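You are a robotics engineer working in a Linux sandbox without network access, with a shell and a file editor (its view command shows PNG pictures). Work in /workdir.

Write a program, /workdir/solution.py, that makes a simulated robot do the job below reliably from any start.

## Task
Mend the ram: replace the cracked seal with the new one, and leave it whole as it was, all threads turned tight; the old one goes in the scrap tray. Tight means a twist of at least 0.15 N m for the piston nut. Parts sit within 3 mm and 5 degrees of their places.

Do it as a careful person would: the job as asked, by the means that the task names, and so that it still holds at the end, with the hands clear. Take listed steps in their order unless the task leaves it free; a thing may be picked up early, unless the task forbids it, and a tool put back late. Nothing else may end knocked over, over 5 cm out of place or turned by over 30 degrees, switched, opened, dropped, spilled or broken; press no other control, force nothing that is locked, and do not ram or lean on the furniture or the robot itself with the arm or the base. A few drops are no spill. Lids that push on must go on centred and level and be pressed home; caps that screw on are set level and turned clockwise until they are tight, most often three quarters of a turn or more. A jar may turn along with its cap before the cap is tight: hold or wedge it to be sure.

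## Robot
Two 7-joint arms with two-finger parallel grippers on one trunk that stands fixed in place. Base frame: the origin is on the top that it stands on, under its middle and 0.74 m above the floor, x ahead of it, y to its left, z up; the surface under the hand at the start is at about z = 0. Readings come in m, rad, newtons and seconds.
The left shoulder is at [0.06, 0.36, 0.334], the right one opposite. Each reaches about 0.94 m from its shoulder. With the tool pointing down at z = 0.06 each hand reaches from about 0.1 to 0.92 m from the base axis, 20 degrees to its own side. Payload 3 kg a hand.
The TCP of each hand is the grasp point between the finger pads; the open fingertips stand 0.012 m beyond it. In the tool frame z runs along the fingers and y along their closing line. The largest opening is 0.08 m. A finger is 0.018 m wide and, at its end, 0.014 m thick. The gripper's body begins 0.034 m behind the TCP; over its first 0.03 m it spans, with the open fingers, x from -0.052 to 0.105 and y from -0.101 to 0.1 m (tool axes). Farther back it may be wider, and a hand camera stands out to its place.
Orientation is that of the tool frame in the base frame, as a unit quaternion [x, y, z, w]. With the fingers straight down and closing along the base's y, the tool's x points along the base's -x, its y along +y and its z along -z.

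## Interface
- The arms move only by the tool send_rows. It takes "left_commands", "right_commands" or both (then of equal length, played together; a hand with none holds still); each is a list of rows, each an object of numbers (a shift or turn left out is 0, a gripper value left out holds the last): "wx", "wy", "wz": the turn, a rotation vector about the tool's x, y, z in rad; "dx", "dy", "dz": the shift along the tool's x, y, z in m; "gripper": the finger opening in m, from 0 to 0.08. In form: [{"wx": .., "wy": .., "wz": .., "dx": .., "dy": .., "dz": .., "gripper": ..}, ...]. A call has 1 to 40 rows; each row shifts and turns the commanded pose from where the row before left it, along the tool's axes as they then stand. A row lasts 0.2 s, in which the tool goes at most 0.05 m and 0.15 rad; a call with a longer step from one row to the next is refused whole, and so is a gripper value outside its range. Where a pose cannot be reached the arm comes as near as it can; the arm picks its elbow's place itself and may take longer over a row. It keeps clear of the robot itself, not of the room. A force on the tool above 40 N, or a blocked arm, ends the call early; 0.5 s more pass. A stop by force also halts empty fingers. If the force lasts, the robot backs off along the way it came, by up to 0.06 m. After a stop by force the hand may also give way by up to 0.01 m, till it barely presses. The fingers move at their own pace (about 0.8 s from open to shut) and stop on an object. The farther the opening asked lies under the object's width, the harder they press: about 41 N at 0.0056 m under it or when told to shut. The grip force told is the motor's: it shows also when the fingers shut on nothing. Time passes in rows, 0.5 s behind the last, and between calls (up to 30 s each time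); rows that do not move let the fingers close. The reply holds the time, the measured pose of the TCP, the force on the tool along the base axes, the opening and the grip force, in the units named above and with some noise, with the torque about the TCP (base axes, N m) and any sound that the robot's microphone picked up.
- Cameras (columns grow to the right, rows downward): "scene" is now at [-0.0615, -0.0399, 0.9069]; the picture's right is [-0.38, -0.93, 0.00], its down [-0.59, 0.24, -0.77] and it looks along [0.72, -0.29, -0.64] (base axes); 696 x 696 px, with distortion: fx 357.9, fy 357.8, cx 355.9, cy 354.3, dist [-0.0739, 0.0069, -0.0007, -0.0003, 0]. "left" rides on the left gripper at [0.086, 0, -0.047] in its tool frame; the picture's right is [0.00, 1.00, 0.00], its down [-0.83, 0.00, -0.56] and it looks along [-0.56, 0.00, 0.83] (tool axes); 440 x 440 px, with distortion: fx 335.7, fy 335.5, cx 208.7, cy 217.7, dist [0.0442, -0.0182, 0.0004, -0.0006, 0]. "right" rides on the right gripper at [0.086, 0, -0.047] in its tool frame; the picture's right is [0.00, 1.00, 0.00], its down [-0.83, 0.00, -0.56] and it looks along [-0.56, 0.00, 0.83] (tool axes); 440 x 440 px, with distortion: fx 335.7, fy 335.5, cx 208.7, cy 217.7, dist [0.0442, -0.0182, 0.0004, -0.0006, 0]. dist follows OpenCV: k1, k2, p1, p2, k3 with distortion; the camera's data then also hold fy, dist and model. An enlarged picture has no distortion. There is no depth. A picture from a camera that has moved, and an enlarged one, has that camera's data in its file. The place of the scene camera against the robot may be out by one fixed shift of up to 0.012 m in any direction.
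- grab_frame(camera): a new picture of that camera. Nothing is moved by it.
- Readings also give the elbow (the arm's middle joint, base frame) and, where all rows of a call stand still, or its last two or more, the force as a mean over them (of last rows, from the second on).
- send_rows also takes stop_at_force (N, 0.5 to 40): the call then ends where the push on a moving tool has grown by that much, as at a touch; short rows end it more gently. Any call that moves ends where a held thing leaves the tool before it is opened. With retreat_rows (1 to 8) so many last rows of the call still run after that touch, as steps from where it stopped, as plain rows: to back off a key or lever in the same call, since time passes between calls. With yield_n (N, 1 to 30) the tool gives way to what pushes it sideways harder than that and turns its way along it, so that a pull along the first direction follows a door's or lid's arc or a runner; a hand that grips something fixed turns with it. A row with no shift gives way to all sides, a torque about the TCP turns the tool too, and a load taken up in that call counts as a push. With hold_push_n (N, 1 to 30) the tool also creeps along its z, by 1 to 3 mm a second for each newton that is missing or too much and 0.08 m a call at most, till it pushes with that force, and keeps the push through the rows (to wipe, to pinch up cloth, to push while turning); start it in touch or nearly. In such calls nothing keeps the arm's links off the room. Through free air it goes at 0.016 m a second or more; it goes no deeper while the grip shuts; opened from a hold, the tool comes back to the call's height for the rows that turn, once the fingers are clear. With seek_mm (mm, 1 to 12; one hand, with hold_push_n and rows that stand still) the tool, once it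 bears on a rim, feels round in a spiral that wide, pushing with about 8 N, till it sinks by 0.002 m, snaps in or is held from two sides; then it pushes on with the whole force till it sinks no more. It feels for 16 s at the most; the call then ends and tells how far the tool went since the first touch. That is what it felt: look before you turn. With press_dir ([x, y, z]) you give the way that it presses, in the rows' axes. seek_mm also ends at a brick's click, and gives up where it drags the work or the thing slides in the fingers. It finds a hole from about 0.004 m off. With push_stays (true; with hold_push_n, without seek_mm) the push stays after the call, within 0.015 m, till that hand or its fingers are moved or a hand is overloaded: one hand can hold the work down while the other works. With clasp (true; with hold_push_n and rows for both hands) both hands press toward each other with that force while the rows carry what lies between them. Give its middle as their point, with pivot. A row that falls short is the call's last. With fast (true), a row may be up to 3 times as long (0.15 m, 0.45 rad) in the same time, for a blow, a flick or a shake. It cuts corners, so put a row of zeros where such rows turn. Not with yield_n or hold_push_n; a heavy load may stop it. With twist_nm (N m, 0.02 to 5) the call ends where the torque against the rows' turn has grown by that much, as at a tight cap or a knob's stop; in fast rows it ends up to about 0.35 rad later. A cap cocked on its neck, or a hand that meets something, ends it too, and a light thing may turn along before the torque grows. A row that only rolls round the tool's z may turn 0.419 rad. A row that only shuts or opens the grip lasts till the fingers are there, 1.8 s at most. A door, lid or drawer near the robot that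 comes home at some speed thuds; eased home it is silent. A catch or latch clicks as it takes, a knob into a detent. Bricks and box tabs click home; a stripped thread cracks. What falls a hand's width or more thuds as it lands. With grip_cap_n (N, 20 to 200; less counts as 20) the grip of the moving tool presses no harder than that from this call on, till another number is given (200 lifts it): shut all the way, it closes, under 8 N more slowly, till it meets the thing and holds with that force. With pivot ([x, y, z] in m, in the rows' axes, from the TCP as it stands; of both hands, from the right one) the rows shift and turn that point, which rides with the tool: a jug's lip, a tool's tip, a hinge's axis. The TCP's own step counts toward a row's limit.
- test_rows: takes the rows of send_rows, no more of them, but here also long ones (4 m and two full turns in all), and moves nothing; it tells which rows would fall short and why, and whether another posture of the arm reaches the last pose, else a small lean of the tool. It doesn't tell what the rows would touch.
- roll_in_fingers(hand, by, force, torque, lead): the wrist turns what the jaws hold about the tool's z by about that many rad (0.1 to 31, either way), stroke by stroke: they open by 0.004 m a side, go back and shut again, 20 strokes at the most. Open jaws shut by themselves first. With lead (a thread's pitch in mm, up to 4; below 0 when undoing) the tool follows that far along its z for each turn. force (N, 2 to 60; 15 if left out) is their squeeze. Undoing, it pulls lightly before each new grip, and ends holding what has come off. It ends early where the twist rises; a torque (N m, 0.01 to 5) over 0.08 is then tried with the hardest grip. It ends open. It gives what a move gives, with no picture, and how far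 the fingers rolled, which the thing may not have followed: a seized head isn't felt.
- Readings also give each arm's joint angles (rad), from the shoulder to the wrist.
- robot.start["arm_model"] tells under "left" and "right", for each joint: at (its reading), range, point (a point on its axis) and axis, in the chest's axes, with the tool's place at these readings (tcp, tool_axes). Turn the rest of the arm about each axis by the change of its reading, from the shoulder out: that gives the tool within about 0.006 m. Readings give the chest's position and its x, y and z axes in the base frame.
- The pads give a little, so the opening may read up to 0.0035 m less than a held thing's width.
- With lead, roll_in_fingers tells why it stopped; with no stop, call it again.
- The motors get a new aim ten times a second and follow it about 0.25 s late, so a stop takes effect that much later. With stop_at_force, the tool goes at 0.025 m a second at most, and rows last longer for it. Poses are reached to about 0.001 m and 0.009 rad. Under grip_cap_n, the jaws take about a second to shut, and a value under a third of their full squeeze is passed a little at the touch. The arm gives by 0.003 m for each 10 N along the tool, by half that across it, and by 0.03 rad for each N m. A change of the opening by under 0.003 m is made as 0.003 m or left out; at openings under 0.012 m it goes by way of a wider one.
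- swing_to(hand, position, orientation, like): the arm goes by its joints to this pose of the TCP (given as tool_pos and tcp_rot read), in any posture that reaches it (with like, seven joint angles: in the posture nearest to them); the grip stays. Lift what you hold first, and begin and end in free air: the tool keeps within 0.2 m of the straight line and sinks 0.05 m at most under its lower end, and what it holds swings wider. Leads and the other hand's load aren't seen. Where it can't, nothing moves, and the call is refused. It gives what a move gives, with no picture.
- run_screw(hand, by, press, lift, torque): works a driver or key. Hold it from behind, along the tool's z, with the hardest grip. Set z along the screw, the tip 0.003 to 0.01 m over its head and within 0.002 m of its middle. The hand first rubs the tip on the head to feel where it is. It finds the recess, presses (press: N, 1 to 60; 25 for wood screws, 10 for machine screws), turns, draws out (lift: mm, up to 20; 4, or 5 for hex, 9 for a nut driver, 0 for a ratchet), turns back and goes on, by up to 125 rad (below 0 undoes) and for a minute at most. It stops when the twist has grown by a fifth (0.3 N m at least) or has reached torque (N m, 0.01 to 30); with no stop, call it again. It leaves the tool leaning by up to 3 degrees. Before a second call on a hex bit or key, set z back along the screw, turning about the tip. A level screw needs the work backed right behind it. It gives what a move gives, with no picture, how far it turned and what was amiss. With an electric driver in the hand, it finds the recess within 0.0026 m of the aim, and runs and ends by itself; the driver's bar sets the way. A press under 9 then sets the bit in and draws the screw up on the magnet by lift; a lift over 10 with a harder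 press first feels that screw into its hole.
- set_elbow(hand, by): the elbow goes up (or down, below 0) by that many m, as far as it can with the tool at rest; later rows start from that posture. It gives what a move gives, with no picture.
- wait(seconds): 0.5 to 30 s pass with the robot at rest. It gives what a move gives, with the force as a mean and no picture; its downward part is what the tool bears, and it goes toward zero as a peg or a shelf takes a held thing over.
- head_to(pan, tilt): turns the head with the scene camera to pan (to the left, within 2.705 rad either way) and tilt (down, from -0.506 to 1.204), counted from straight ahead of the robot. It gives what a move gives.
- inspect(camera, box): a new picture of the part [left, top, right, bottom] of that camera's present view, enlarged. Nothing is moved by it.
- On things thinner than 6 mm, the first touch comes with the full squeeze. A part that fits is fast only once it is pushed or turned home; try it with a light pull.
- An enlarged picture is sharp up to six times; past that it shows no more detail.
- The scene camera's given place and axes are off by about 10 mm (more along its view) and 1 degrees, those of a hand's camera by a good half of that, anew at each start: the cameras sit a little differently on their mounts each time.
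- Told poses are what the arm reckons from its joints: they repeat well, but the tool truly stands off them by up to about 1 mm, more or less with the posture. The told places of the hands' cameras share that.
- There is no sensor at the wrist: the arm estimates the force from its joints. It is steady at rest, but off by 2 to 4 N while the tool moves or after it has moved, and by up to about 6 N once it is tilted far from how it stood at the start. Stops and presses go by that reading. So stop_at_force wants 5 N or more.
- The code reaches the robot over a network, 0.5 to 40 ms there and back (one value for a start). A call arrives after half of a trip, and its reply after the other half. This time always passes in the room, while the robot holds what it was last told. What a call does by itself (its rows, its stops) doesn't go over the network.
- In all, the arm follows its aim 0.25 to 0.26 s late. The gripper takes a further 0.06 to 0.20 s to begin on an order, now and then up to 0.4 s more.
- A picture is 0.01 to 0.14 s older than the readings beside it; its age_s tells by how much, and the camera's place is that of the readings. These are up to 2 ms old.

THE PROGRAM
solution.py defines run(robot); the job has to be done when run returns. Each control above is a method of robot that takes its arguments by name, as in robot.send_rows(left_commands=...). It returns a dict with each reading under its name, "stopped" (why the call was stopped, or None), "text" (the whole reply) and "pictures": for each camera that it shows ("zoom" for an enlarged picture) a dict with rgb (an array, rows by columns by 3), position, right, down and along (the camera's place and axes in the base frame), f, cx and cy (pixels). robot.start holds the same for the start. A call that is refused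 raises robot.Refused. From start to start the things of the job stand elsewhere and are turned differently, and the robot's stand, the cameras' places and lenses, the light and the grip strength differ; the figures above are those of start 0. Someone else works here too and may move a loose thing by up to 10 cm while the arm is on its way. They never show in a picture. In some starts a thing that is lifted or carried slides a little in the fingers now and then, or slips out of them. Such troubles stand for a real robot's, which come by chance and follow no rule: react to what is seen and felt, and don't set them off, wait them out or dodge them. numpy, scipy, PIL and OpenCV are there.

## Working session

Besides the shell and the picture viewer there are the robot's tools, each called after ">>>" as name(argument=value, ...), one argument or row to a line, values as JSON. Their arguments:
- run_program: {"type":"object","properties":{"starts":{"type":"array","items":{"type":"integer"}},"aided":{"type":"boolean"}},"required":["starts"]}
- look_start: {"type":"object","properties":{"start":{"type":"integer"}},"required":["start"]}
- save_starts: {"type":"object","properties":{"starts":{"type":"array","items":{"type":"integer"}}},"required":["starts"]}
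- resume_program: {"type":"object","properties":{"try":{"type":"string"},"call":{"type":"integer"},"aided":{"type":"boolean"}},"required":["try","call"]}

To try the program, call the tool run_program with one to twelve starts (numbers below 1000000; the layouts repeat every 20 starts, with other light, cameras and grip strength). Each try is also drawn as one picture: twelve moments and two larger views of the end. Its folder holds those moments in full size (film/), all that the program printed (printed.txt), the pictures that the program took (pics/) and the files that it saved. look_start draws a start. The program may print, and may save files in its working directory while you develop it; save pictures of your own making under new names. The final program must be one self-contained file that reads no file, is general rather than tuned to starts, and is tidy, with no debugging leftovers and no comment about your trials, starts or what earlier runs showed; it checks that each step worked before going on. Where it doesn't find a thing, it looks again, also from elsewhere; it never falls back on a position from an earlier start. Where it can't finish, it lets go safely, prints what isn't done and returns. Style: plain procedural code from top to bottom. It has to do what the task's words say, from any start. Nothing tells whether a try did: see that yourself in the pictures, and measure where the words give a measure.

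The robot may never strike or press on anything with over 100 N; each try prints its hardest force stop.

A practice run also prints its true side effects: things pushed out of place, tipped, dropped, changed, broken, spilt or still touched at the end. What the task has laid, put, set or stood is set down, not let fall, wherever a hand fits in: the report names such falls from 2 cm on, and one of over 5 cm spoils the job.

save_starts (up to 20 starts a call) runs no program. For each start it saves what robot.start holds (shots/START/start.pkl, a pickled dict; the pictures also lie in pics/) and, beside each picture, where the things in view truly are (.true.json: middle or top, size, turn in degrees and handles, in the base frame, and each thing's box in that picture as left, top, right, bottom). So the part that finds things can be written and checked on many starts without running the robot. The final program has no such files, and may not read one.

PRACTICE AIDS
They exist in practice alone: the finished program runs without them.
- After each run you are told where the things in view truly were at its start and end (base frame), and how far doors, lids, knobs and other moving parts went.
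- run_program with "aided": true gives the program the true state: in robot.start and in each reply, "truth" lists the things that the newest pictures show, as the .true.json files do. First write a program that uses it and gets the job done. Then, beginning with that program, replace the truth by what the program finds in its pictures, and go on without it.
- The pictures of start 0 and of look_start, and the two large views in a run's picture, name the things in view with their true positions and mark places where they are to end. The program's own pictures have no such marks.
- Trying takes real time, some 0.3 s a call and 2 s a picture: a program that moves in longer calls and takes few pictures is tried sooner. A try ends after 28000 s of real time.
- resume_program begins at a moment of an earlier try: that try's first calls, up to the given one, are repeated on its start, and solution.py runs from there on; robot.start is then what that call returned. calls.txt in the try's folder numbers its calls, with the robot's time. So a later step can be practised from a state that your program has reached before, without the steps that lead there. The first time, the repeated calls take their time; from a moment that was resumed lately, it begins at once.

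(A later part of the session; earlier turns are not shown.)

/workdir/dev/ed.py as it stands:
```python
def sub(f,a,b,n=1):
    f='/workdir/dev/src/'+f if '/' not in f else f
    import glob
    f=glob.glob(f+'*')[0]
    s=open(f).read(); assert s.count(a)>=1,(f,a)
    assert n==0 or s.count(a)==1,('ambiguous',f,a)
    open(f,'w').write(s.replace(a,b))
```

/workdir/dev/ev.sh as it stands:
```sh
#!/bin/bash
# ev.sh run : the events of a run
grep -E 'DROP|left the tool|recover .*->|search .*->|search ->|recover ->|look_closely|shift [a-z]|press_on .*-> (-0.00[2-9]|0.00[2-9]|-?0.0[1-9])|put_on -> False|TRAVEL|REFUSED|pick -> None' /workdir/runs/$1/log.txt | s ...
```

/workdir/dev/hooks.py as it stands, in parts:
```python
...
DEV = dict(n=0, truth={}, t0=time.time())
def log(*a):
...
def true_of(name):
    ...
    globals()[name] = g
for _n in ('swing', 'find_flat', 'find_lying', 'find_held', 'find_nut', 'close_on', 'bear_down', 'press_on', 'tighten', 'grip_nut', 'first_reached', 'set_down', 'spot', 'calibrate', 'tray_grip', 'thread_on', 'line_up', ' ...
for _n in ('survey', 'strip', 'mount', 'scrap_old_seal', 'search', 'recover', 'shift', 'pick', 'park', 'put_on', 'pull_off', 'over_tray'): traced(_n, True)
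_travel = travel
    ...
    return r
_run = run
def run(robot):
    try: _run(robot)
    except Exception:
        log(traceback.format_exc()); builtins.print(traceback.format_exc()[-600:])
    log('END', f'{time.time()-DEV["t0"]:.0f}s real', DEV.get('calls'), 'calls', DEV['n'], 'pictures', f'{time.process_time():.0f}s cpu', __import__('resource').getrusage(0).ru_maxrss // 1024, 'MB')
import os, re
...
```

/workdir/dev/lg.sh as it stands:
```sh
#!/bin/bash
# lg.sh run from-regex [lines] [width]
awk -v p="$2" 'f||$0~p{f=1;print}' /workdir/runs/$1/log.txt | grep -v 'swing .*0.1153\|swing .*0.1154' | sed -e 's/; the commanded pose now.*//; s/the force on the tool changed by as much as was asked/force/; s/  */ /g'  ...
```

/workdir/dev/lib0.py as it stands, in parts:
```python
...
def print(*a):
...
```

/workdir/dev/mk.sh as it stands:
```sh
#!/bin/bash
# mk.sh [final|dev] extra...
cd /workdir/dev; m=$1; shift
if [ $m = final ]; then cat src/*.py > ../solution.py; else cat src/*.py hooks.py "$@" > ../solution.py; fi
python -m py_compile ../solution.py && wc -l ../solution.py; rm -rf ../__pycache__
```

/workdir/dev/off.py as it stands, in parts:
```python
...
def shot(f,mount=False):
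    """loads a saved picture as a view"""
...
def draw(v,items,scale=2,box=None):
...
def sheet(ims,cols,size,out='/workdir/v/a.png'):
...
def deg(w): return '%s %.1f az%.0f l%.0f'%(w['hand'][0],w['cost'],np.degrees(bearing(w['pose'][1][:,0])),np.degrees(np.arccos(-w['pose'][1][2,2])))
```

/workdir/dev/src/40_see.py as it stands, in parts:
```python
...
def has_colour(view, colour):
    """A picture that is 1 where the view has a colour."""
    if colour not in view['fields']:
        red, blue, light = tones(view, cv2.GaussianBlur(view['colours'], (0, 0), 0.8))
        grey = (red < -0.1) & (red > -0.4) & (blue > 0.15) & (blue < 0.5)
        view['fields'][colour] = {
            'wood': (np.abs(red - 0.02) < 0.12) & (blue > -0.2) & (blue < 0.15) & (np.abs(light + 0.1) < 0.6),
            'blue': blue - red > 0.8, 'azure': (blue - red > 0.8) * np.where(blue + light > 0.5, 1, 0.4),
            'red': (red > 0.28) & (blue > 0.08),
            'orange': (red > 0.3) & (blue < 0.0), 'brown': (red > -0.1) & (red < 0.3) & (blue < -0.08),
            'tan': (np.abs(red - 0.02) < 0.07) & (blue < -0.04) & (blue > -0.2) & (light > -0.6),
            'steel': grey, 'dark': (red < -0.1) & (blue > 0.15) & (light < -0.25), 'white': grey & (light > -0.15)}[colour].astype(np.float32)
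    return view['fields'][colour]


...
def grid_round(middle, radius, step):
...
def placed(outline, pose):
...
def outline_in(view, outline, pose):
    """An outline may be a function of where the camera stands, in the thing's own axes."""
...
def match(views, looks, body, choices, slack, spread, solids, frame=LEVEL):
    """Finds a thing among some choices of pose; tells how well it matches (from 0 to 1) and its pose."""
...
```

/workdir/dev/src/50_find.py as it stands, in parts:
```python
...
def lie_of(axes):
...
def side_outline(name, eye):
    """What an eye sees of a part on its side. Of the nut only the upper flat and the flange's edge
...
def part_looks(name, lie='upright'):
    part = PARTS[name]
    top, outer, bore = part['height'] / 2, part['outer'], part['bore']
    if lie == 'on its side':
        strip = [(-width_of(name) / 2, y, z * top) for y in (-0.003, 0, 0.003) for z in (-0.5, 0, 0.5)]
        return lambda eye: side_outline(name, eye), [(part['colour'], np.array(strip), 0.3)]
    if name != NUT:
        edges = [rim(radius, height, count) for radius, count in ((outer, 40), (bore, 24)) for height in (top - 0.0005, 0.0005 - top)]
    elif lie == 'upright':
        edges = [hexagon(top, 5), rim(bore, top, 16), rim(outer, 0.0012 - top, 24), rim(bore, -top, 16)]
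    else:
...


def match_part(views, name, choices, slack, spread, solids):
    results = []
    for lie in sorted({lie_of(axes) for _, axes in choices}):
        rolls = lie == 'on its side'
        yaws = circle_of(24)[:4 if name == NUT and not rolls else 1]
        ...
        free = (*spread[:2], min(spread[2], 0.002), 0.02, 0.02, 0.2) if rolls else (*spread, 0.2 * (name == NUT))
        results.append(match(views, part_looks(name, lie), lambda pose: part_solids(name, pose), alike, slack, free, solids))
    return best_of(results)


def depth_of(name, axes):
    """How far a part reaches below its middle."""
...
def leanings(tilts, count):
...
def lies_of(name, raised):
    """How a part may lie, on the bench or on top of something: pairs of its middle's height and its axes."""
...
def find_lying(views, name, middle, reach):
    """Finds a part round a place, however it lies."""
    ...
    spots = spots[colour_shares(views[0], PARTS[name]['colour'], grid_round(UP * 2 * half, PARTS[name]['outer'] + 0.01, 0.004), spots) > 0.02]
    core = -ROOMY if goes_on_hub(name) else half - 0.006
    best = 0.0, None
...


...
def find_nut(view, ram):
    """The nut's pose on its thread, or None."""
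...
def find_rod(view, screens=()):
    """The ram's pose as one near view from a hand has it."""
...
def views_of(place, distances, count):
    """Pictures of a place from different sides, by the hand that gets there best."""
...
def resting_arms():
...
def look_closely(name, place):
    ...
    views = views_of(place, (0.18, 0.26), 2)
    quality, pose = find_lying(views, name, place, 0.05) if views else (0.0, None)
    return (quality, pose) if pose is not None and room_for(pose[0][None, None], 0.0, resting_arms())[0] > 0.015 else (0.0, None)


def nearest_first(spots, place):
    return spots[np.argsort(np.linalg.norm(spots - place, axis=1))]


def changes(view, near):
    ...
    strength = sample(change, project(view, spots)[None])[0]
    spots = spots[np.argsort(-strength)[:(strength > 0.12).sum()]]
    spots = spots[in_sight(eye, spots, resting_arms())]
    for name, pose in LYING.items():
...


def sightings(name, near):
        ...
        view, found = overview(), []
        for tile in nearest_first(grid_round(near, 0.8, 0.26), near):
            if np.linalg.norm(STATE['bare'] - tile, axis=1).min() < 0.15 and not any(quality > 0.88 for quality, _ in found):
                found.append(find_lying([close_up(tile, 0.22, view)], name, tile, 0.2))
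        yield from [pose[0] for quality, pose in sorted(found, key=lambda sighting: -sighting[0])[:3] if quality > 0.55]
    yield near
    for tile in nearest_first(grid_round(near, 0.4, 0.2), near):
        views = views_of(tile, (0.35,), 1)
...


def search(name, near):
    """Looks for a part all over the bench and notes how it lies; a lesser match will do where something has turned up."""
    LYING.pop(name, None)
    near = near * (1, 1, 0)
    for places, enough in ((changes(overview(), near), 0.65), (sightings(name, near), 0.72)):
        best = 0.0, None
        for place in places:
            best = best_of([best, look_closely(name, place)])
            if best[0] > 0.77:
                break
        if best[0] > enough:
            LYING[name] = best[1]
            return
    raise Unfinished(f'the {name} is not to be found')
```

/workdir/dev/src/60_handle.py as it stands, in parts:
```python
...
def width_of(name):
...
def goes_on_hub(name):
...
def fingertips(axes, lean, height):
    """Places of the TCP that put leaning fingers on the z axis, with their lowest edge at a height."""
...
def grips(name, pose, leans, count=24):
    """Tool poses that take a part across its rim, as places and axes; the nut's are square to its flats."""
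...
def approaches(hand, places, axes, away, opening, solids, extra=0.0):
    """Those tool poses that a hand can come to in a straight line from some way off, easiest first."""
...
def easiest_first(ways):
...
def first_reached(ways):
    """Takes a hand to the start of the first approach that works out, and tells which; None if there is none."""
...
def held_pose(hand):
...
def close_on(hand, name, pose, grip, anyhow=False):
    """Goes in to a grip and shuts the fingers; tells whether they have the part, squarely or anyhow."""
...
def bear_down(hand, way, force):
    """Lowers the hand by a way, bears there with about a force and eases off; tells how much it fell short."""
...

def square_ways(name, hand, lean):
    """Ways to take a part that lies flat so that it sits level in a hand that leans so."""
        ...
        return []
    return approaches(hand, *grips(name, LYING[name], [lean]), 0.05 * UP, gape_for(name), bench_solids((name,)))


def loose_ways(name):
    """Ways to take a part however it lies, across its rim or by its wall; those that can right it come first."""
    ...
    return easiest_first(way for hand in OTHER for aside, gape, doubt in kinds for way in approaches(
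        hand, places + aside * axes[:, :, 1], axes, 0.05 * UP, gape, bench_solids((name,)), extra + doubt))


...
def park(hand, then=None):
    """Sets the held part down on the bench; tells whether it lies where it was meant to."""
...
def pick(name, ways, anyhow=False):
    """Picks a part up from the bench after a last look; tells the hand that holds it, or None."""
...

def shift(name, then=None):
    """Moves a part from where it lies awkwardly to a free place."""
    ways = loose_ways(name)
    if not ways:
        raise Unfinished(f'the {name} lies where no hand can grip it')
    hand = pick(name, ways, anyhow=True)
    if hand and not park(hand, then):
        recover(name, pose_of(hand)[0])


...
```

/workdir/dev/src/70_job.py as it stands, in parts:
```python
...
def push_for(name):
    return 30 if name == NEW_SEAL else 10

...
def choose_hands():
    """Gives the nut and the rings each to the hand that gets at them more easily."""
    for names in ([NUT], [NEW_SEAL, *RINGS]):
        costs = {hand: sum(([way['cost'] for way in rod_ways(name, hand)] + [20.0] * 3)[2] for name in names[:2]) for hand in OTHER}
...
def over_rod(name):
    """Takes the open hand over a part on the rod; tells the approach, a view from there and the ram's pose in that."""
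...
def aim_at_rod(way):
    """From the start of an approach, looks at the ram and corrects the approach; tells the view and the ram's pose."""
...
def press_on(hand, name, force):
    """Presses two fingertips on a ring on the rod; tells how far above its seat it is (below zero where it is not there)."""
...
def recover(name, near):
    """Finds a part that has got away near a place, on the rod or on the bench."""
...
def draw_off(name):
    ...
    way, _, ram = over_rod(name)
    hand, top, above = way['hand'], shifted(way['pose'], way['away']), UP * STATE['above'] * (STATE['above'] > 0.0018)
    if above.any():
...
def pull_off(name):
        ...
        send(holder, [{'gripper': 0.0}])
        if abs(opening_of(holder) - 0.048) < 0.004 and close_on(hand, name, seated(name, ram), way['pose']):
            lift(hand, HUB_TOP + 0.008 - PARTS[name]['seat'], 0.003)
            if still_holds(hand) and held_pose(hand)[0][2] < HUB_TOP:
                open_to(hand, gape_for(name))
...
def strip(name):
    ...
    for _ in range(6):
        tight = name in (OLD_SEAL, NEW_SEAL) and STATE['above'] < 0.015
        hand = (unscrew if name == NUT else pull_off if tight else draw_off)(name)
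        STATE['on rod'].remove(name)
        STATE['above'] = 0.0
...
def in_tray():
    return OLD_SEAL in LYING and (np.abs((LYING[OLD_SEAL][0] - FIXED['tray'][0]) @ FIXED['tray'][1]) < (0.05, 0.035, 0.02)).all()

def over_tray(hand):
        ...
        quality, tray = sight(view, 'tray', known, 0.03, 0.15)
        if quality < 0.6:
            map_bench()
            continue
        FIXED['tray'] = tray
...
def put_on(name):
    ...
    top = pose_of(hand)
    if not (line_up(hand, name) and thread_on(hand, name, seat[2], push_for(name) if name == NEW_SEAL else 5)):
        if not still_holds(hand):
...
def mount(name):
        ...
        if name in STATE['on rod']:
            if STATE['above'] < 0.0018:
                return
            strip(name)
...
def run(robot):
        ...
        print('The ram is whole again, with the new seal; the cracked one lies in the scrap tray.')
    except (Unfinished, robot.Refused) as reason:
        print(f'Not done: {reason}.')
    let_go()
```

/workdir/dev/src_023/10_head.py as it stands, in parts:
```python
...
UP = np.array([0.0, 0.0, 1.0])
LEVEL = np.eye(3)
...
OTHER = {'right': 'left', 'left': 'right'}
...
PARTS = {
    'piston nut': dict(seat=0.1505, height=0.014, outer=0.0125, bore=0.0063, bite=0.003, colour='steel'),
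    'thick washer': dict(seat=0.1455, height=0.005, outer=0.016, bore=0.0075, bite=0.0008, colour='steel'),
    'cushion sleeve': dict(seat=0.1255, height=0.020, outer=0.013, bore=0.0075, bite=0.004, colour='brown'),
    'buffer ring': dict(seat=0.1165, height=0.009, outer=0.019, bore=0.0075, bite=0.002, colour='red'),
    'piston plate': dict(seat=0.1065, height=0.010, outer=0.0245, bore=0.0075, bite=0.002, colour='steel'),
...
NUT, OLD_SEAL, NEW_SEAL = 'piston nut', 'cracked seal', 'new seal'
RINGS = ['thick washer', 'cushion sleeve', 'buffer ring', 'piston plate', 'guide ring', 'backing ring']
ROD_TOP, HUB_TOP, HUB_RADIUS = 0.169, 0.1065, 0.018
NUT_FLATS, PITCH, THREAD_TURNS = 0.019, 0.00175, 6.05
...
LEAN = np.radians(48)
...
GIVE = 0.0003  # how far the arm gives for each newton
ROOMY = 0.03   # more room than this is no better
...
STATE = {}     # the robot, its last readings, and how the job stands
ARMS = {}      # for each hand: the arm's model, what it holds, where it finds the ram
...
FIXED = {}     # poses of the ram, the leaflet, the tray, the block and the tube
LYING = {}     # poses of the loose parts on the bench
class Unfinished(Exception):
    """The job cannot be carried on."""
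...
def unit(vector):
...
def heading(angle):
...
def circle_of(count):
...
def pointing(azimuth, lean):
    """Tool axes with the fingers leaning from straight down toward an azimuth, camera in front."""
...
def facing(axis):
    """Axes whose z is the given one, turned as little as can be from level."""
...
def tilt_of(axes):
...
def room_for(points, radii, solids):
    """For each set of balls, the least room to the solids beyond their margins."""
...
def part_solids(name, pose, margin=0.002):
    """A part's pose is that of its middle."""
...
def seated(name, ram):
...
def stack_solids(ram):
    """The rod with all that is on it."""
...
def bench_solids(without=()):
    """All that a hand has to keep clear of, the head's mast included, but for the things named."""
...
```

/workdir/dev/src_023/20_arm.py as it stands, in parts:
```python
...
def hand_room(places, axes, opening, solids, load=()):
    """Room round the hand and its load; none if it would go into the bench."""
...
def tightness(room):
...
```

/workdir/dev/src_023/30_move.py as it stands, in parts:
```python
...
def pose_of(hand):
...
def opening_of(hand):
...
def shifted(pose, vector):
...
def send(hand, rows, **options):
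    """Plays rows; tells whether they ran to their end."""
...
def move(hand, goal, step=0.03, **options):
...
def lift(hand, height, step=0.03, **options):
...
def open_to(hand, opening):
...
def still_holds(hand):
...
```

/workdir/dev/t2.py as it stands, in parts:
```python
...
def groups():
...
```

View /workdir/v/a.png

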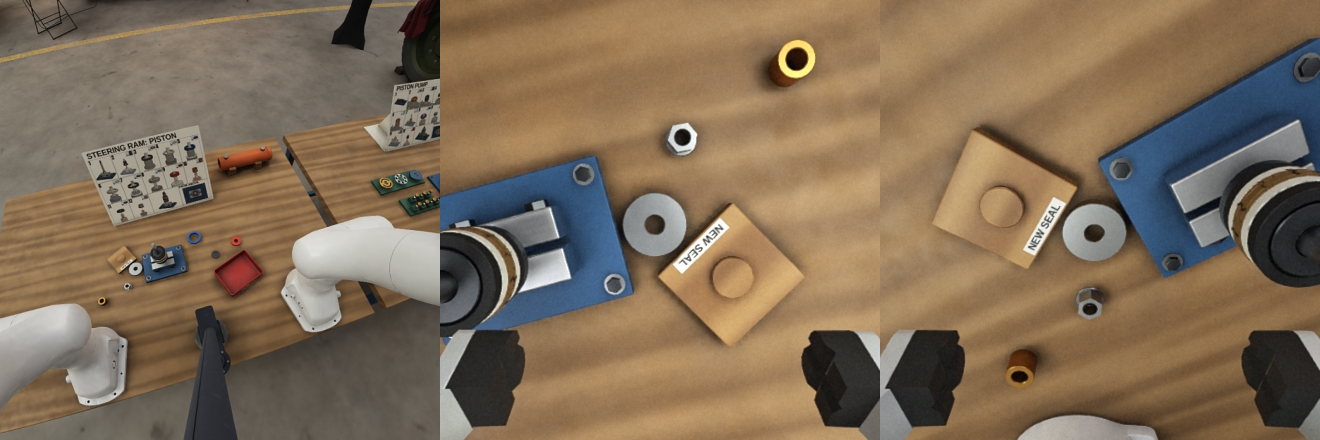

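```bash
cd /workdir && dev/lg.sh 024_start9 'left the tool' 22 190; cat > dev/t31.py <<'E'
exec(open('/workdir/dev/off.py').read())
def find_caught(views, name, ram):
    places = np.concatenate([grid_round(ram[0] + UP * height, 0.012, 0.0015) for height in np.arange(seated(name, ram)[0][2], 0.117, 0.004)])
    choices = [(places, axes) for axes in [LEVEL] + leanings((12, 24, 36), 12)]
    return match_part(views, name, choices, 0.002, (0.003, 0.003, 0.002, 0.15, 0.15), stack_solids(ram))
import re
for run in ('024_start8','024_start9','024_start2','023_start6'):
  for f in sorted(glob.glob(f'/workdir/runs/{run}/s*aim_at_rod.pkl')):
    v=shot(f,True); on=STATE['on rod'][:]
    top=min(on,key=lambda n:-PARTS[n]['seat']) if on else None
    if top and PARTS[top]['seat']>0.1: continue
    ram=find_rod(v)
    order=['guide ring','backing ring',OLD_SEAL]
    names=[top] if top else [OLD_SEAL,NEW_SEAL]
    if top in (OLD_SEAL,NEW_SEAL): names.append('backing ring')
    if top=='backing ring': names.append('guide ring')
    for name in names:
        STATE['on rod']=[n for n in on if n!=name]
        t=time.time(); q,p=find_caught([v],name,ram)
        tr=[(x['centre'],x.get('tilt')) for x in v['truth'] if x['name']==name and x['centre'][2]>0.083]
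        print(run,f[-19:-15],name,'ON' if name==top else '--','%.2f'%q,p and (p[0]-seated(name,ram)[0],round(np.degrees(tilt_of(p[1])))),tr and (np.array(tr[0][0])-seated(name,ram)[0],tr[0][1]),'%.1fs'%(time.time()-t))
E
python dev/t31.py
```

```text
[ 492.4] #227 send_rows: heard: thud | stopped in row 15 (left hand): the held thing left the tool; the commanded pose is now the measured one
[ 492.4] TRAVEL FAILED left [0.4207 0.0327 0.0691] [0.5616 0.3876 0.0035 2.3907 1.5237 0.7811 0.5049] at [0.4225 0.0317 0.0809] [ 0.969 0.389 -0.412 2.396 1.58 0.92 0.525]
[ 492.4] first_reached (<left c2.5 az-105 l48 [0.4207 0.0327 0.0191]> <left c2.7 az-105 l48 [0.4207 0.0627 0.0191]> ..215) -> None 6s
[ 492.4] park -> False p[0.4225 0.0317 0.0809] op0.0 F[-1.7, -2.0, 3.6] 6s
[ 492.4] recover cushion sleeve [0.4225 0.0317 0.0809] @227
[ 494.7] search cushion sleeve [0.4225 0.0317 0.0809] @229
[ 499.7] swing left ([0.1151 0.8478 0.4065] tilt174) -> True p[0.1144 0.8474 0.4073] op0.0799 F[-1.7, -0.6, 2.5] 4s
[ 515.4] find_flat (#63 #64) cushion sleeve [0.4021 0.0206 0.01 ] -> (0.6011 ([0.4006 0.0198 0.01 ] tilt0)) TRUE [0.402, 0.021, 0.013] y-68.0 t90 
[ 515.4] find_lying (#63 #64) cushion sleeve [0.3977 0.0185 0.007 ] -> (0.6011 ([0.4006 0.0198 0.01 ] tilt0)) TRUE [0.402, 0.021, 0.013] y-68.0 t90 
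[ 515.4] look_closely cushion sleeve [0.3977 0.0185 0.007 ] -> (0.6011 ([0.4006 0.0198 0.01 ] tilt0)) TRUE [0.402, 0.021, 0.013] y-68.0 t90 16s
[ 523.8] swing right ([ 0.115 -0.8476 0.4066] tilt174) -> True p[ 0.1162 -0.8475 0.4066] op0.0799 F[-0.3, 0.1, 0.8] 7s
[ 539.1] find_lying (#65 #66) cushion sleeve [ 0.3293 -0.2163 0.007 ] -> (0.0000 None) TRUE [0.402, 0.021, 0.013] y-68.0 t90 
[ 539.1] look_closely cushion sleeve [ 0.3293 -0.2163 0.007 ] -> (0.0000 None) TRUE [0.402, 0.021, 0.013] y-68.0 t90 22s
[ 547.9] find_lying (#67 #68) cushion sleeve [ 0.3745 -0.2448 0.007 ] -> (0.0000 None) TRUE [0.402, 0.021, 0.013] y-68.0 t90 
[ 547.9] look_closely cushion sleeve [ 0.3745 -0.2448 0.007 ] -> (0.0000 None) TRUE [0.402, 0.021, 0.013] y-68.0 t90 10s
[ 553.1] swing left ([0.1151 0.8478 0.4065] tilt174) -> True p[0.1133 0.8479 0.4061] op0.0799 F[-0.9, -0.6, 2.4] 5s
[ 568.2] find_flat (#69 #70) cushion sleeve [0.3989 0.0269 0.01 ] -> (0.5644 ([0.4004 0.0204 0.01 ] tilt0)) TRUE [0.402, 0.021, 0.013] y-68.0 t90 
[ 568.2] find_lying (#69 #70) cushion sleeve [0.4225 0.0317 0. ] -> (0.8146 ([0.399 0.0268 0.0108] tilt90)) TRUE [0.402, 0.021, 0.013] y-68.0 t90 
[ 568.2] look_closely cushion sleeve [0.4225 0.0317 0. ] -> (0.8146 ([0.399 0.0268 0.0108] tilt90)) TRUE [0.402, 0.021, 0.013] y-68.0 t90 24s
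[ 568.2] search -> None TRUE [0.402, 0.021, 0.013] y-68.0 t90 77s
[ 568.2] recover -> None TRUE [0.402, 0.021, 0.013] y-68.0 t90 79s
[ 568.2] strip -> None TRUE [0.402, 0.021, 0.013] y-68.0 t90 110s
024_start8 s044 guide ring ON 0.96 (array([-0.,  0.,  0.]), 14) (array([-0.001,  0.001, -0.   ]), 0) 0.7s
024_start8 s046 backing ring ON 0.89 (array([-0.   , -0.   ,  0.003]), 11) (array([-0.001,  0.001,  0.   ]), 0) 0.8s
024_start8 s046 guide ring -- 0.48 (array([ 0.005, -0.006,  0.012]), 36) [] 0.4s
024_start8 s048 cracked seal ON 0.65 (array([ 0.   , -0.001,  0.004]), 1) (array([-0.001, -0.001, -0.   ]), 0) 0.2s
024_start8 s048 backing ring -- 0.30 (array([-0.005,  0.   ,  0.008]), 27) [] 0.2s
024_start8 s054 cracked seal -- 0.00 None [] 0.1s
024_start8 s054 new seal -- 0.25 (array([-0.003,  0.01 ,  0.024]), 25) [] 0.2s
024_start8 s068 new seal ON 0.31 (array([0.002, 0.004, 0.028]), 26) (array([-0.001,  0.001, -0.   ]), 0) 0.2s
024_start8 s068 backing ring -- 0.85 (array([-0.004,  0.003,  0.009]), 12) (array([-0.005,  0.004,  0.01 ]), 26) 0.9s
024_start9 s077 guide ring ON 0.95 (array([-0., -0.,  0.]), 14) (array([-0.001,  0.001, -0.   ]), 0) 0.6s
024_start9 s079 backing ring ON 0.88 (array([-0.   , -0.001,  0.004]), 2) (array([-0.001,  0.001,  0.   ]), 0) 0.8s
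024_start9 s079 guide ring -- 0.46 (array([ 0.005,  0.003, -0.   ]), 37) [] 0.5s
024_start9 s081 cracked seal ON 0.82 (array([-0.   ,  0.   ,  0.004]), 1) (array([-0.001,  0.001, -0.   ]), 0) 0.2s
024_start9 s081 backing ring -- 0.37 (array([-0.001, -0.002,  0.011]), 14) [] 0.3s
024_start2 s042 guide ring ON 0.94 (array([-0.   ,  0.   ,  0.001]), 14) (array([ 0.   ,  0.001, -0.   ]), 0) 0.6s
024_start2 s046 backing ring ON 0.91 (array([-0.   ,  0.001,  0.004]), 13) (array([0.   , 0.001, 0.   ]), 0) 0.8s
024_start2 s046 guide ring -- 0.57 (array([-0.006, -0.004,  0.012]), 37) [] 0.5s
024_start2 s048 cracked seal ON 0.90 (array([-0.   ,  0.   ,  0.007]), 10) (array([ 0.001,  0.001, -0.   ]), 0) 0.2s
024_start2 s048 backing ring -- 0.32 (array([-0.001,  0.003,  0.02 ]), 23) [] 0.2s
024_start2 s071 guide ring ON 0.44 (array([-0.008, -0.009,  0.008]), 23) (array([ 0.001,  0.001, -0.   ]), 0) 0.2s
023_start6 s046 guide ring ON 0.92 (array([ 0., -0., -0.]), 16) [] 0.6s
023_start6 s048 backing ring ON 0.90 (array([ 0.   , -0.   ,  0.004]), 3) [] 0.7s
023_start6 s048 guide ring -- 0.53 (array([-0.001,  0.006, -0.   ]), 33) [] 0.5s
023_start6 s050 cracked seal ON 0.87 (array([0.   , 0.   , 0.004]), 3) [] 0.2s
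023_start6 s050 backing ring -- 0.35 (array([0.003, 0.001, 0.02 ]), 24) [] 0.2s
023_start6 s056 cracked seal -- 0.00 None [] 0.1s
023_start6 s056 new seal -- 0.00 None [] 0.1s
```

```bash
cd /workdir && cat > dev/t32.py <<'E'
exec(open('/workdir/dev/off.py').read())
ims=[]
name='cushion sleeve'
for ns,mid in (((63,64),[0.3977,0.0185,0.007]),((69,70),[0.4225,0.0317,0])):
    vs=[shot(glob.glob(f'/workdir/runs/024_start9/s{n:03d}*')[0],True) for n in ns]
    print([ (t['centre'],t['yaw'],t['size']) for v in vs for t in v['truth'] if t['name']==name])
    lies=[l for l in lies_of(name,False) if lie_of(l[1])=='on its side']
    spots=grid_round(np.array(mid)*[1,1,0],0.03,0.0015)
    q,p=match_part(vs,name,[(spots+UP*h,a) for h,a in lies],0.00225,(0.005,0.005,0.004,0.2,0.2),bench_solids((name,'mast')))
    print(q,p[0],p[1][:,2])
    for v in vs: ims.append(draw(v,[placed(outline_in(v,part_looks(name,'on its side')[0],p),p)],4,(np.array([0.402,0.021,0.013]),0.03)))
sheet(ims,4,350)
E
python dev/t32.py
```

```text
[([0.402, 0.021, 0.013], -68.0, [0.026, 0.026, 0.02]), ([0.402, 0.021, 0.013], -68.0, [0.026, 0.026, 0.02])]
0.6340579759815466 [0.402 0.02  0.013] [ 0.926  0.377 -0.002]
[([0.402, 0.021, 0.013], -68.0, [0.026, 0.026, 0.02]), ([0.402, 0.021, 0.013], -68.0, [0.026, 0.026, 0.02])]
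0.8146135133245718 [0.399 0.027 0.011] [ 0.922  0.388 -0.002]
```

View /workdir/v/a.png

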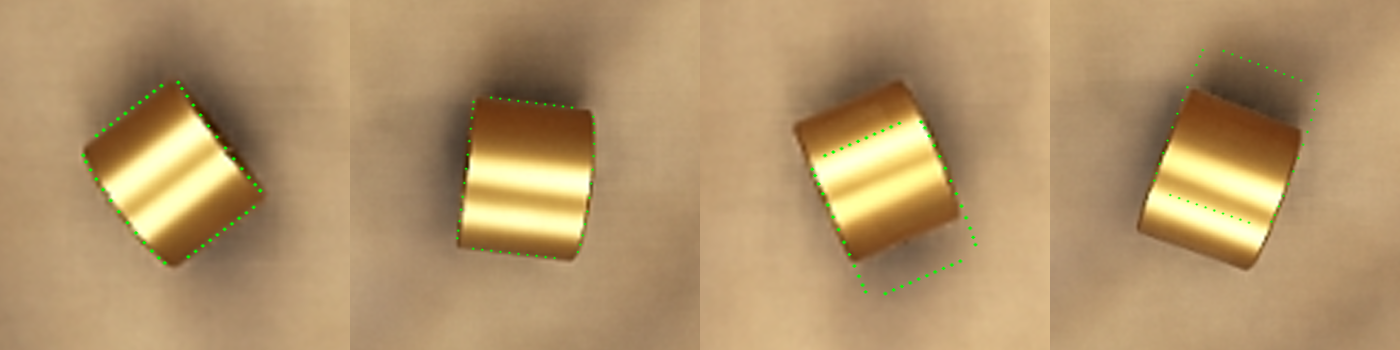

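```bash
cd /workdir && cp -r dev/src dev/src_024 && cat > /tmp/e.py <<'E'
exec(open('/workdir/dev/ed.py').read())
sub('10', "bite=0.004, colour='brown'", "bite=0.004, colour='brass'")
sub('40', """            'orange': (red > 0.3) & (blue < 0.0), 'brown': (red > -0.1) & (red < 0.3) & (blue < -0.08),
""", """            'orange': (red > 0.3) & (blue < 0.0),
            'brass': (red > -0.1) & (red < 0.3) & (blue < -0.08) | (red < -0.05) & (blue < 0.1) & (light > 0.15),
""")
sub('50', """        strip = [(-width_of(name) / 2, y, z * top) for y in (-0.003, 0, 0.003) for z in (-0.5, 0, 0.5)]
        return lambda eye: side_outline(name, eye), [(part['colour'], np.array(strip), 0.3)]
""", """        arc = -width_of(name) / 2 * heading(np.linspace(-1, 1, 5) * (0.3 if name == NUT else 1))
        return lambda eye: side_outline(name, eye), [(part['colour'], np.concatenate([arc + UP * z * top for z in (-0.5, 0, 0.5)]), 0.3)]
""")
sub('50', """def match_part(views, name, choices, slack, spread, solids):
    results = []
""", """def match_part(views, name, choices, slack, spread, solids):
    \"\"\"Finds a part among some choices of pose. That a flat ring stands on its edge takes more to believe.\"\"\"
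    results = []
""")
sub('50', """        results.append(match(views, part_looks(name, lie), lambda pose: part_solids(name, pose), alike, slack, free, solids))
""", """        quality, pose = match(views, part_looks(name, lie), lambda pose: part_solids(name, pose), alike, slack, free, solids)
        results.append((quality - 0.12 * (rolls and PARTS[name]['height'] < PARTS[name]['outer']), pose))
""")
sub('50', """def nearest_first(spots, place):
    return spots[np.argsort(np.linalg.norm(spots - place, axis=1))]
""", """def find_askew(name):
    \"\"\"The pose of a wide ring that hangs askew on the hub, or None.\"\"\"
    views = views_of(FIXED['ram'][0] + UP * HUB_TOP, (0.18, 0.26), 2)
    if not views:
        return None
    ram = ARMS[views[0]['camera']]['ram']
    places = np.concatenate([grid_round(ram[0] + UP * height, 0.013, 0.0015) for height in np.arange(seated(name, ram)[0][2], 0.117, 0.003)])
    quality, pose = match_part(views, name, [(places, axes) for axes in [LEVEL, *leanings((12, 24, 36), 12)]], 0.002,
                               (0.003, 0.003, 0.003, 0.15, 0.15), stack_solids(ram))
    return pose if quality > 0.68 and off_rod(pose[0]) > 0.003 else None


def off_rod(place):
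    return np.linalg.norm((place - FIXED['ram'][0])[:2])


def nearest_first(spots, place):
    return spots[np.argsort(np.linalg.norm(spots - place, axis=1))]


def on_bench(spots):
    return spots[np.linalg.norm(spots[:, None] - STATE['bare'], axis=2).min(1) < 0.15]
""")
sub('50', """    spots = spots[np.argsort(-strength)[:(strength > 0.12).sum()]]
""", """    spots = on_bench(spots[np.argsort(-strength)[:(strength > 0.12).sum()]])
""")
sub('50', """        for tile in nearest_first(grid_round(near, 0.8, 0.26), near):
            if np.linalg.norm(STATE['bare'] - tile, axis=1).min() < 0.15 and not any(quality > 0.88 for quality, _ in found):
""", """        for tile in nearest_first(on_bench(grid_round(near, 0.8, 0.26)), near):
            if not any(quality > 0.88 for quality, _ in found):
""")
sub('50', "    for tile in nearest_first(grid_round(near, 0.4, 0.2), near):", "    for tile in nearest_first(on_bench(grid_round(near, 1.1, 0.22)), near):")
sub('60', """def square_ways(name, hand, lean):""", """def way_out(name):
    \"\"\"How far a loose part has to be lifted: off the bench, or off the rod where it hangs round that.\"\"\"
    place = LYING[name][0]
    return UP * (ROD_TOP + 0.03 - place[2] if off_rod(place) < 0.02 else 0.05)


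def square_ways(name, hand, lean):""")
sub('60', "*grips(name, LYING[name], [lean]), 0.05 * UP,", "*grips(name, LYING[name], [lean]), way_out(name),")
sub('60', "hand, places + aside * axes[:, :, 1], axes, 0.05 * UP, gape,", "hand, places + aside * axes[:, :, 1], axes, way_out(name), gape,")
sub('60', """    if quality < 0.6:
        search(name, known[0])
""", """    if quality < 0.6:
        recover(name, known[0])
""")
sub('60', """def shift(name, then=None):
    \"\"\"Moves a part from where it lies awkwardly to a free place.\"\"\"
    ways = loose_ways(name)
    if not ways:
        raise Unfinished(f'the {name} lies where no hand can grip it')
    hand = pick(name, ways, anyhow=True)
    if hand and not park(hand, then):
""", """def drag(name):
    \"\"\"Draws a part out toward the free bench, with the shut fingertips on its top or in its bore.\"\"\"
    (place, turn), solids = LYING[name], bench_solids((name,))
    pulls = 0.04 * heading(circle_of(24))
    pull = pulls[np.argmax(sum(room_for(place + share * pulls[:, None], PARTS[name]['outer'], solids) for share in (0.25, 0.5, 1)))]
    height, leans = place[2] + depth_of(name, turn) * (not goes_on_hub(name)), (0.0, LEAN / 2, LEAN)
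    places = place * (1, 1, 0) + np.concatenate([fingertips(pointing(circle_of(24), lean), lean, height) for lean in leans])
    axes = np.concatenate([pointing(circle_of(24), lean) for lean in leans])
    extra = tightness(hand_room(places + pull, axes, 0.0, solids)) + np.repeat(leans, 24)
    way = first_reached(easiest_first(way for hand in OTHER for way in approaches(hand, places, axes, way_out(name), 0.0, solids, extra)))
    if way is None:
        raise Unfinished(f'the {name} lies where no hand gets at it')
    hand = way['hand']
    bear_down(hand, way['away'][2], 5)
    lift(hand, -5 * GIVE)
    move(hand, shifted(pose_of(hand), pull), 0.005, stop_at_force=15)
    lift(hand, way['away'][2])
    recover(name, place + pull)


def shift(name, then=None):
    \"\"\"Moves a part from where it lies awkwardly to a free place.\"\"\"
    ways = loose_ways(name)
    hand = pick(name, ways, anyhow=True) if ways else drag(name)
    if hand and not park(hand, then):
""")
sub('70', "return 30 if name == NEW_SEAL else 10", "return 30 if name == NEW_SEAL else 15")
sub('70', "for names in ([NUT], [NEW_SEAL, *RINGS]):", "for names in ([NUT], [NEW_SEAL, *RINGS, OLD_SEAL]):")
sub('70', """    LYING.pop(name, None)
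    for hand in OTHER:
        open_to(hand, 0.08)
    if np.linalg.norm((near - FIXED['ram'][0])[:2]) < 0.1:
        way, view, ram = over_rod(name)
        if name == NUT:
            STATE['above'] = -np.inf if find_nut(view, ram) is None else THREAD_TURNS * PITCH
        else:
            STATE['above'] = press_on(way['hand'], name, push_for(name))
        if STATE['above'] > -0.0018:
            STATE['on rod'].append(name)
            return
    STATE['above'] = 0.0
    search(name, near)
""", """    LYING.pop(name, None)
    for hand in OTHER:
        open_to(hand, 0.08)
    its_turn = all(PARTS[other]['seat'] < PARTS[name]['seat'] for other in STATE['on rod'])
    if its_turn and off_rod(near) < 0.03 + 1.5 * near[2]:
        askew = find_askew(name) if goes_on_hub(name) else None
        if askew:
            LYING[name] = askew
            return
        way, view, ram = over_rod(name)
        if name == NUT:
            above = -np.inf if find_nut(view, ram) is None else THREAD_TURNS * PITCH
        else:
            above = press_on(way['hand'], name, push_for(name))
        if above > -0.0025:
            STATE['on rod'].append(name)
            STATE['above'] = above * (above > 0.0018)
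            return
    search(name, near)
""")
sub('70', "UP * STATE['above'] * (STATE['above'] > 0.0018)", "UP * STATE['above']")
sub('70', """        if abs(opening_of(holder) - 0.048) < 0.004 and close_on(hand, name, seated(name, ram), way['pose']):
            lift(hand, HUB_TOP + 0.008 - PARTS[name]['seat'], 0.003)
""", """        above = UP * STATE['above']
        if abs(opening_of(holder) - 0.048) < 0.004 and close_on(hand, name, shifted(seated(name, ram), above), shifted(way['pose'], above), above.any()):
            lift(hand, HUB_TOP + 0.008 - PARTS[name]['seat'], 0.003)
""")
sub('70', """        tight = name in (OLD_SEAL, NEW_SEAL) and STATE['above'] < 0.015
        hand = (unscrew if name == NUT else pull_off if tight else draw_off)(name)
""", """        hand = (unscrew if name == NUT else draw_off if name in RINGS else pull_off)(name)
""")
sub('70', "            if STATE['above'] < 0.0018:\n", "            if not STATE['above']:\n")
E
python /tmp/e.py && python dev/t32.py && python dev/t23.py 2>&1 | tail -12
```

```text
[([0.402, 0.021, 0.013], -68.0, [0.026, 0.026, 0.02]), ([0.402, 0.021, 0.013], -68.0, [0.026, 0.026, 0.02])]
0.9673913043478262 [0.402 0.02  0.013] [ 0.926  0.377 -0.002]
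[([0.402, 0.021, 0.013], -68.0, [0.026, 0.026, 0.02]), ([0.402, 0.021, 0.013], -68.0, [0.026, 0.026, 0.02])]
0.9619565217391304 [0.402 0.02  0.013] [-0.927 -0.375  0.   ]
75 2 far  0.0 None 0
77 2 far  0.51 (array([-618., -668.,   -4.]), 180, 0) 28
79 2 far  0.55 (array([159.,  52.,  31.]), 178, 14) 3
81 2 far  0.0 None 0
83 2 near 0.78 (array([ 0., -1.,  0.]), 103, 53) 3
85 1 near 0.83 (array([ 3.,  4., -0.]), 103, -112) 1
86 1 near 0.8 (array([-0., -0., -0.]), 103, 58) 1
87 1 far  0.17 (array([-95., -33.,  -0.]), 103, 60) 7
88 1 far  0.69 (array([-340., -147.,   -0.]), 144, 41) 2
89 2 far  0.72 (array([-386., -150.,   -0.]), 103, -77) 11
91 1 near 0.86 (array([ 5.,  1., -0.]), 103, 149) 2
92 1 far  0.17 (array([ 59., -76.,  -0.]), 148, 0) 6
```

```bash
cd /workdir && cat dev/t23.py
```

```text
exec(open('/workdir/dev/off.py').read())
import re
def views(run,ns): return [shot(glob.glob(f'runs/{run}/s{n:03d}*.pkl')[0],True) for n in ns]
for run,name in (('023_start11','cushion sleeve'),('023_start12',NUT)):
    for l in open(f'runs/{run}/log.txt'):
        m=re.search(r'find_lying \(#(\d+)(?: #(\d+))?\) '+name+r' \[(.*?)\].*TRUE (\[.*?\]) y(\S+) t(\d+)',l)
        if not m or (name==NUT and int(m[1])<69) or int(m[1])>(60 if name!=NUT else 92): continue
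        V=views(run,[int(x) for x in m.groups()[:2] if x]); c=np.array(m[3].split(),float); T=np.array(eval(m[4])); t0=time.time()
        q,p=find_lying(V,name,c,0.05 if len(V)==2 else 0.2)
        print(m[1],len(V),'near' if np.linalg.norm((c-T)[:2])<(0.05 if len(V)==2 else 0.2) else 'far ',round(q,2),p and (np.round((p[0]-T)*1000),round(np.degrees(tilt_of(p[1]))),round(np.degrees(bearing(p[1][:,2])))),round(time.time()-t0))
```

View /workdir/v/a.png

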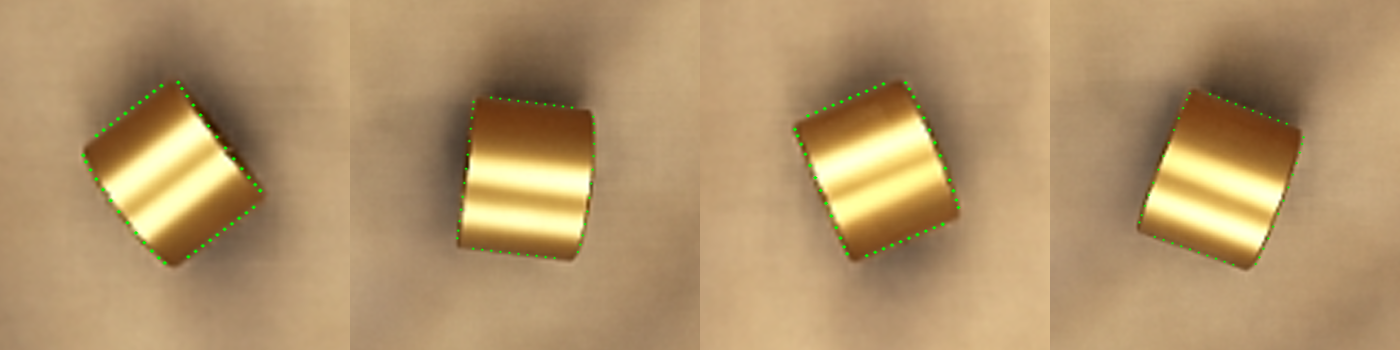

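```bash
cd /workdir && diff -r dev/src_024 dev/src | grep -c '^[<>]' && cat > dev/t33.py <<'E'
exec(open('/workdir/dev/off.py').read())
import re
def views(run,ns): return [shot(glob.glob(f'runs/{run}/s{n:03d}*.pkl')[0],True) for n in ns]
run,name='023_start12',NUT
ims=[]
for l in open(f'runs/{run}/log.txt'):
    m=re.search(r'find_lying \(#(\d+)(?: #(\d+))?\) '+name+r' \[(.*?)\].*TRUE (\[.*?\]) y(\S+) t(\d+)',l)
    if not m or not m[2] or int(m[1])<69 or int(m[1])>110: continue
    V=views(run,[int(x) for x in m.groups()[:2] if x]); c=np.array(m[3].split(),float); T=np.array(eval(m[4]))
    q,p=find_lying(V,name,c,0.05)
    print(m[1],'near' if np.linalg.norm((c-T)[:2])<0.05 else 'far ',round(q,2),p and (p[0],round(np.degrees(tilt_of(p[1])))))
    if q>0.6:
        for v in V: ims.append(draw(v,[placed(outline_in(v,part_looks(name,lie_of(p[1]))[0],p),p)],4,(p[0],0.03)))
sheet(ims[:8],4,330)
E
python dev/t33.py
```

```text
106
69 near 0.79 (array([ 0.423, -0.123,  0.011]), 103)
71 far  0.27 (array([ 0.524, -0.126,  0.022]), 103)
73 far  0.0 None
75 far  0.0 None
77 far  0.51 (array([-0.195, -0.79 ,  0.007]), 180)
79 far  0.55 (array([ 0.582, -0.07 ,  0.042]), 178)
81 far  0.0 None
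83 near 0.78 (array([ 0.423, -0.123,  0.011]), 103)
89 far  0.72 (array([ 0.037, -0.272,  0.011]), 103)
95 far  0.73 (array([ 0.076, -0.282,  0.011]), 103)
99 far  0.71 (array([ 0.008, -0.279,  0.011]), 103)
104 far  0.59 (array([ 0.615, -0.112,  0.022]), 103)
```

View /workdir/v/a.png

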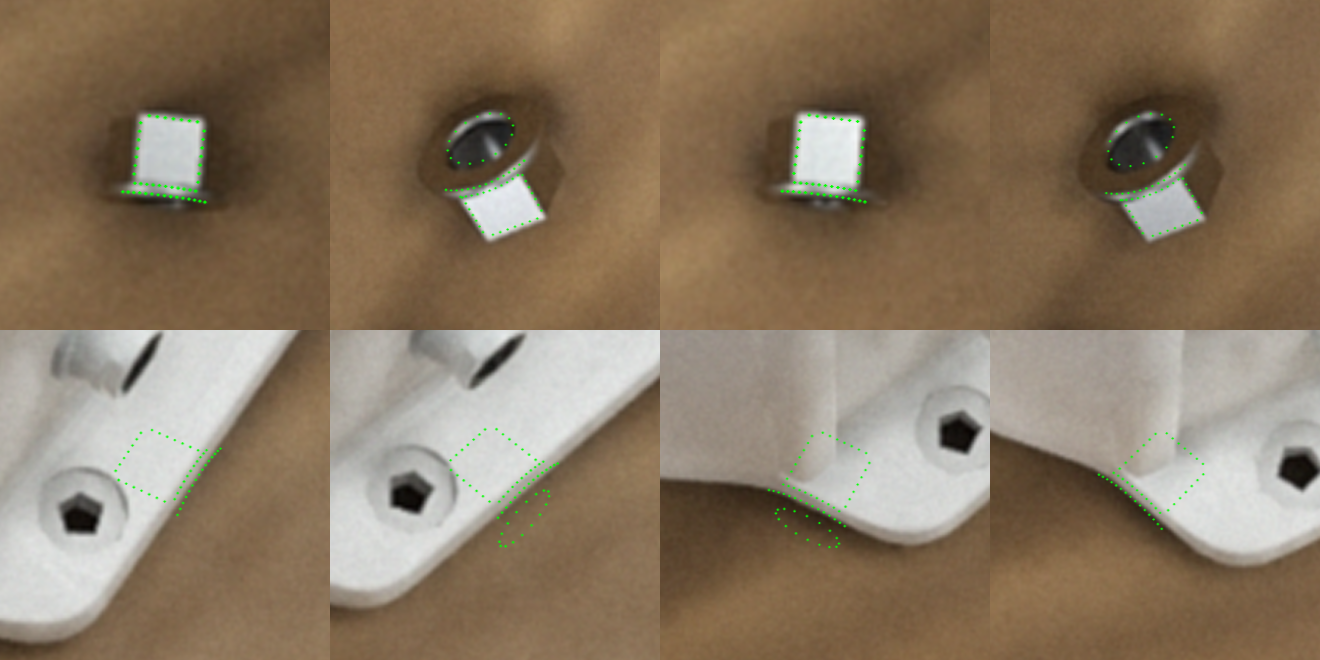

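```bash
cd /workdir && cat > /tmp/e.py <<'E'
exec(open('/workdir/dev/ed.py').read())
sub('50', """    core = -ROOMY if goes_on_hub(name)""", """    spots = spots[room_for(spots[:, None], 0.0, resting_arms()) > 0.015]
    core = -ROOMY if goes_on_hub(name)""")
sub('50', """    quality, pose = find_lying(views, name, place, 0.05) if views else (0.0, None)
    return (quality, pose) if pose is not None and room_for(pose[0][None, None], 0.0, resting_arms())[0] > 0.015 else (0.0, None)
""", """    return find_lying(views, name, place, 0.05) if views else (0.0, None)
""")
sub('70', """    except (Unfinished, robot.Refused) as reason:
        print(f'Not done: {reason}.')
""", """    except Exception as reason:
        missing = ', '.join(name for name in [NEW_SEAL, *RINGS, NUT] if name not in STATE['on rod'])
        print(f'Not done: {reason}. Not on the rod: {missing or "nothing"}. The cracked seal is {"" if in_tray() else "not "}in the scrap tray.')
""")
sub('70', "    return OLD_SEAL in LYING and (np.abs(", "    return OLD_SEAL in LYING and 'tray' in FIXED and (np.abs(")
sub('70', "push_for(name) if name == NEW_SEAL else 5)", "push_for(name) if name == NEW_SEAL else 5)")
E
python /tmp/e.py && python - <<'E'
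s=open('/workdir/dev/hooks.py').read()
s=s.replace("""    try: _run(robot)
    except Exception:
        log(traceback.format_exc()); builtins.print(traceback.format_exc()[-600:])
""","""    _run(robot)
""")
s=s.replace("_run = run\n","""_run = run
def print(*a):
    import sys
    if sys.exc_info()[0] not in (None, Unfinished): log(traceback.format_exc()); builtins.print(traceback.format_exc()[-500:])
    log(*a); builtins.print(*a)
""")
s=s.replace("'screw_tight', 'look_closely')","'screw_tight', 'look_closely', 'find_askew')").replace("'pull_off', 'over_tray')","'pull_off', 'over_tray', 'drag')")
open('/workdir/dev/hooks.py','w').write(s)
E
sed -i 's/|look_closely|/|look_closely|find_askew|drag [a-z]|Not done|/' dev/ev.sh
cat dev/x_drop.py; cat > dev/t34.py <<'E'
exec(open('/workdir/dev/off.py').read())
fs=sorted(glob.glob('/workdir/runs/024_start18/s*.pkl')); v=shot(fs[-1],True)
name='piston plate'; LYING[name]=(np.array([0.297,0.205,0.005]),LEVEL)
def first_reached(ways):
    print(len(ways),[deg(w) for w in ways[:6]]); import sys; print(sys._getframe(1).f_locals['pull']); return None
try: drag(name)
except Unfinished as e: print(e)
v=shot(glob.glob('/workdir/runs/024_start8/s068*')[0],True)
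name='backing ring'; LYING[name]=(np.array([0.272,-0.216,0.105]),facing(unit(np.array([-0.35,0.27,0.9]))))
w=loose_ways(name); print(len(w),[deg(x) for x in w[:8]],w[0]['away'])
E
python dev/t34.py
```

```text
DEV['drop'] = 0.4
28 ['r 2.3 az-120 l24', 'r 2.4 az-45 l24', 'r 2.4 az-135 l24', 'r 2.6 az-30 l24', 'r 2.6 az-60 l24', 'r 3.2 az-105 l24']
[-0.04  0.    0.  ]
the piston plate lies where no hand gets at it
176 ['l 1.2 az-37 l62', 'l 1.2 az-37 l50', 'l 1.3 az-24 l62', 'l 1.3 az-48 l50', 'l 1.3 az-50 l62', 'l 1.3 az-27 l50', 'l 1.3 az-3 l73', 'l 1.4 az-12 l62'] [0.    0.    0.094]
```

```bash
cd /workdir && cat > dev/x_drop.py <<'E'
DEV['drop'] = 0.15
DEV['hub'] = set()
def hub_drop(hand, tag):
    load = ARMS[hand]['holds']
    if not load or (load[0], tag) in DEV['hub'] or off_rod(held_pose(hand)[0]) > 0.015: return False
    DEV['hub'].add((load[0], tag))
    if DEV['rng'].random() > (0.6 if goes_on_hub(load[0]) else 0.1): return False
    off = heading(np.array(DEV['rng'].uniform(0, 6.28))) * DEV['rng'].uniform(0.001, 0.011 if goes_on_hub(load[0]) else 0.004)
    move(hand, shifted(pose_of(hand), off)); send(hand, [{'gripper': min(0.08, opening_of(hand) + 0.012)}, {}, {}]); send(hand, [{'gripper': 0.0}])
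    log('DROP over rod', load[0], off, true_of(load[0])); still_holds(hand)
    return True
_park, _line_up = park, line_up
def park(hand, then=None): return False if hub_drop(hand, 'off') else _park(hand, then)
def line_up(hand, name): return False if hub_drop(hand, 'on') else _line_up(hand, name)
E
dev/mk.sh dev x_drop.py
```

```text
2124 ../solution.py
```

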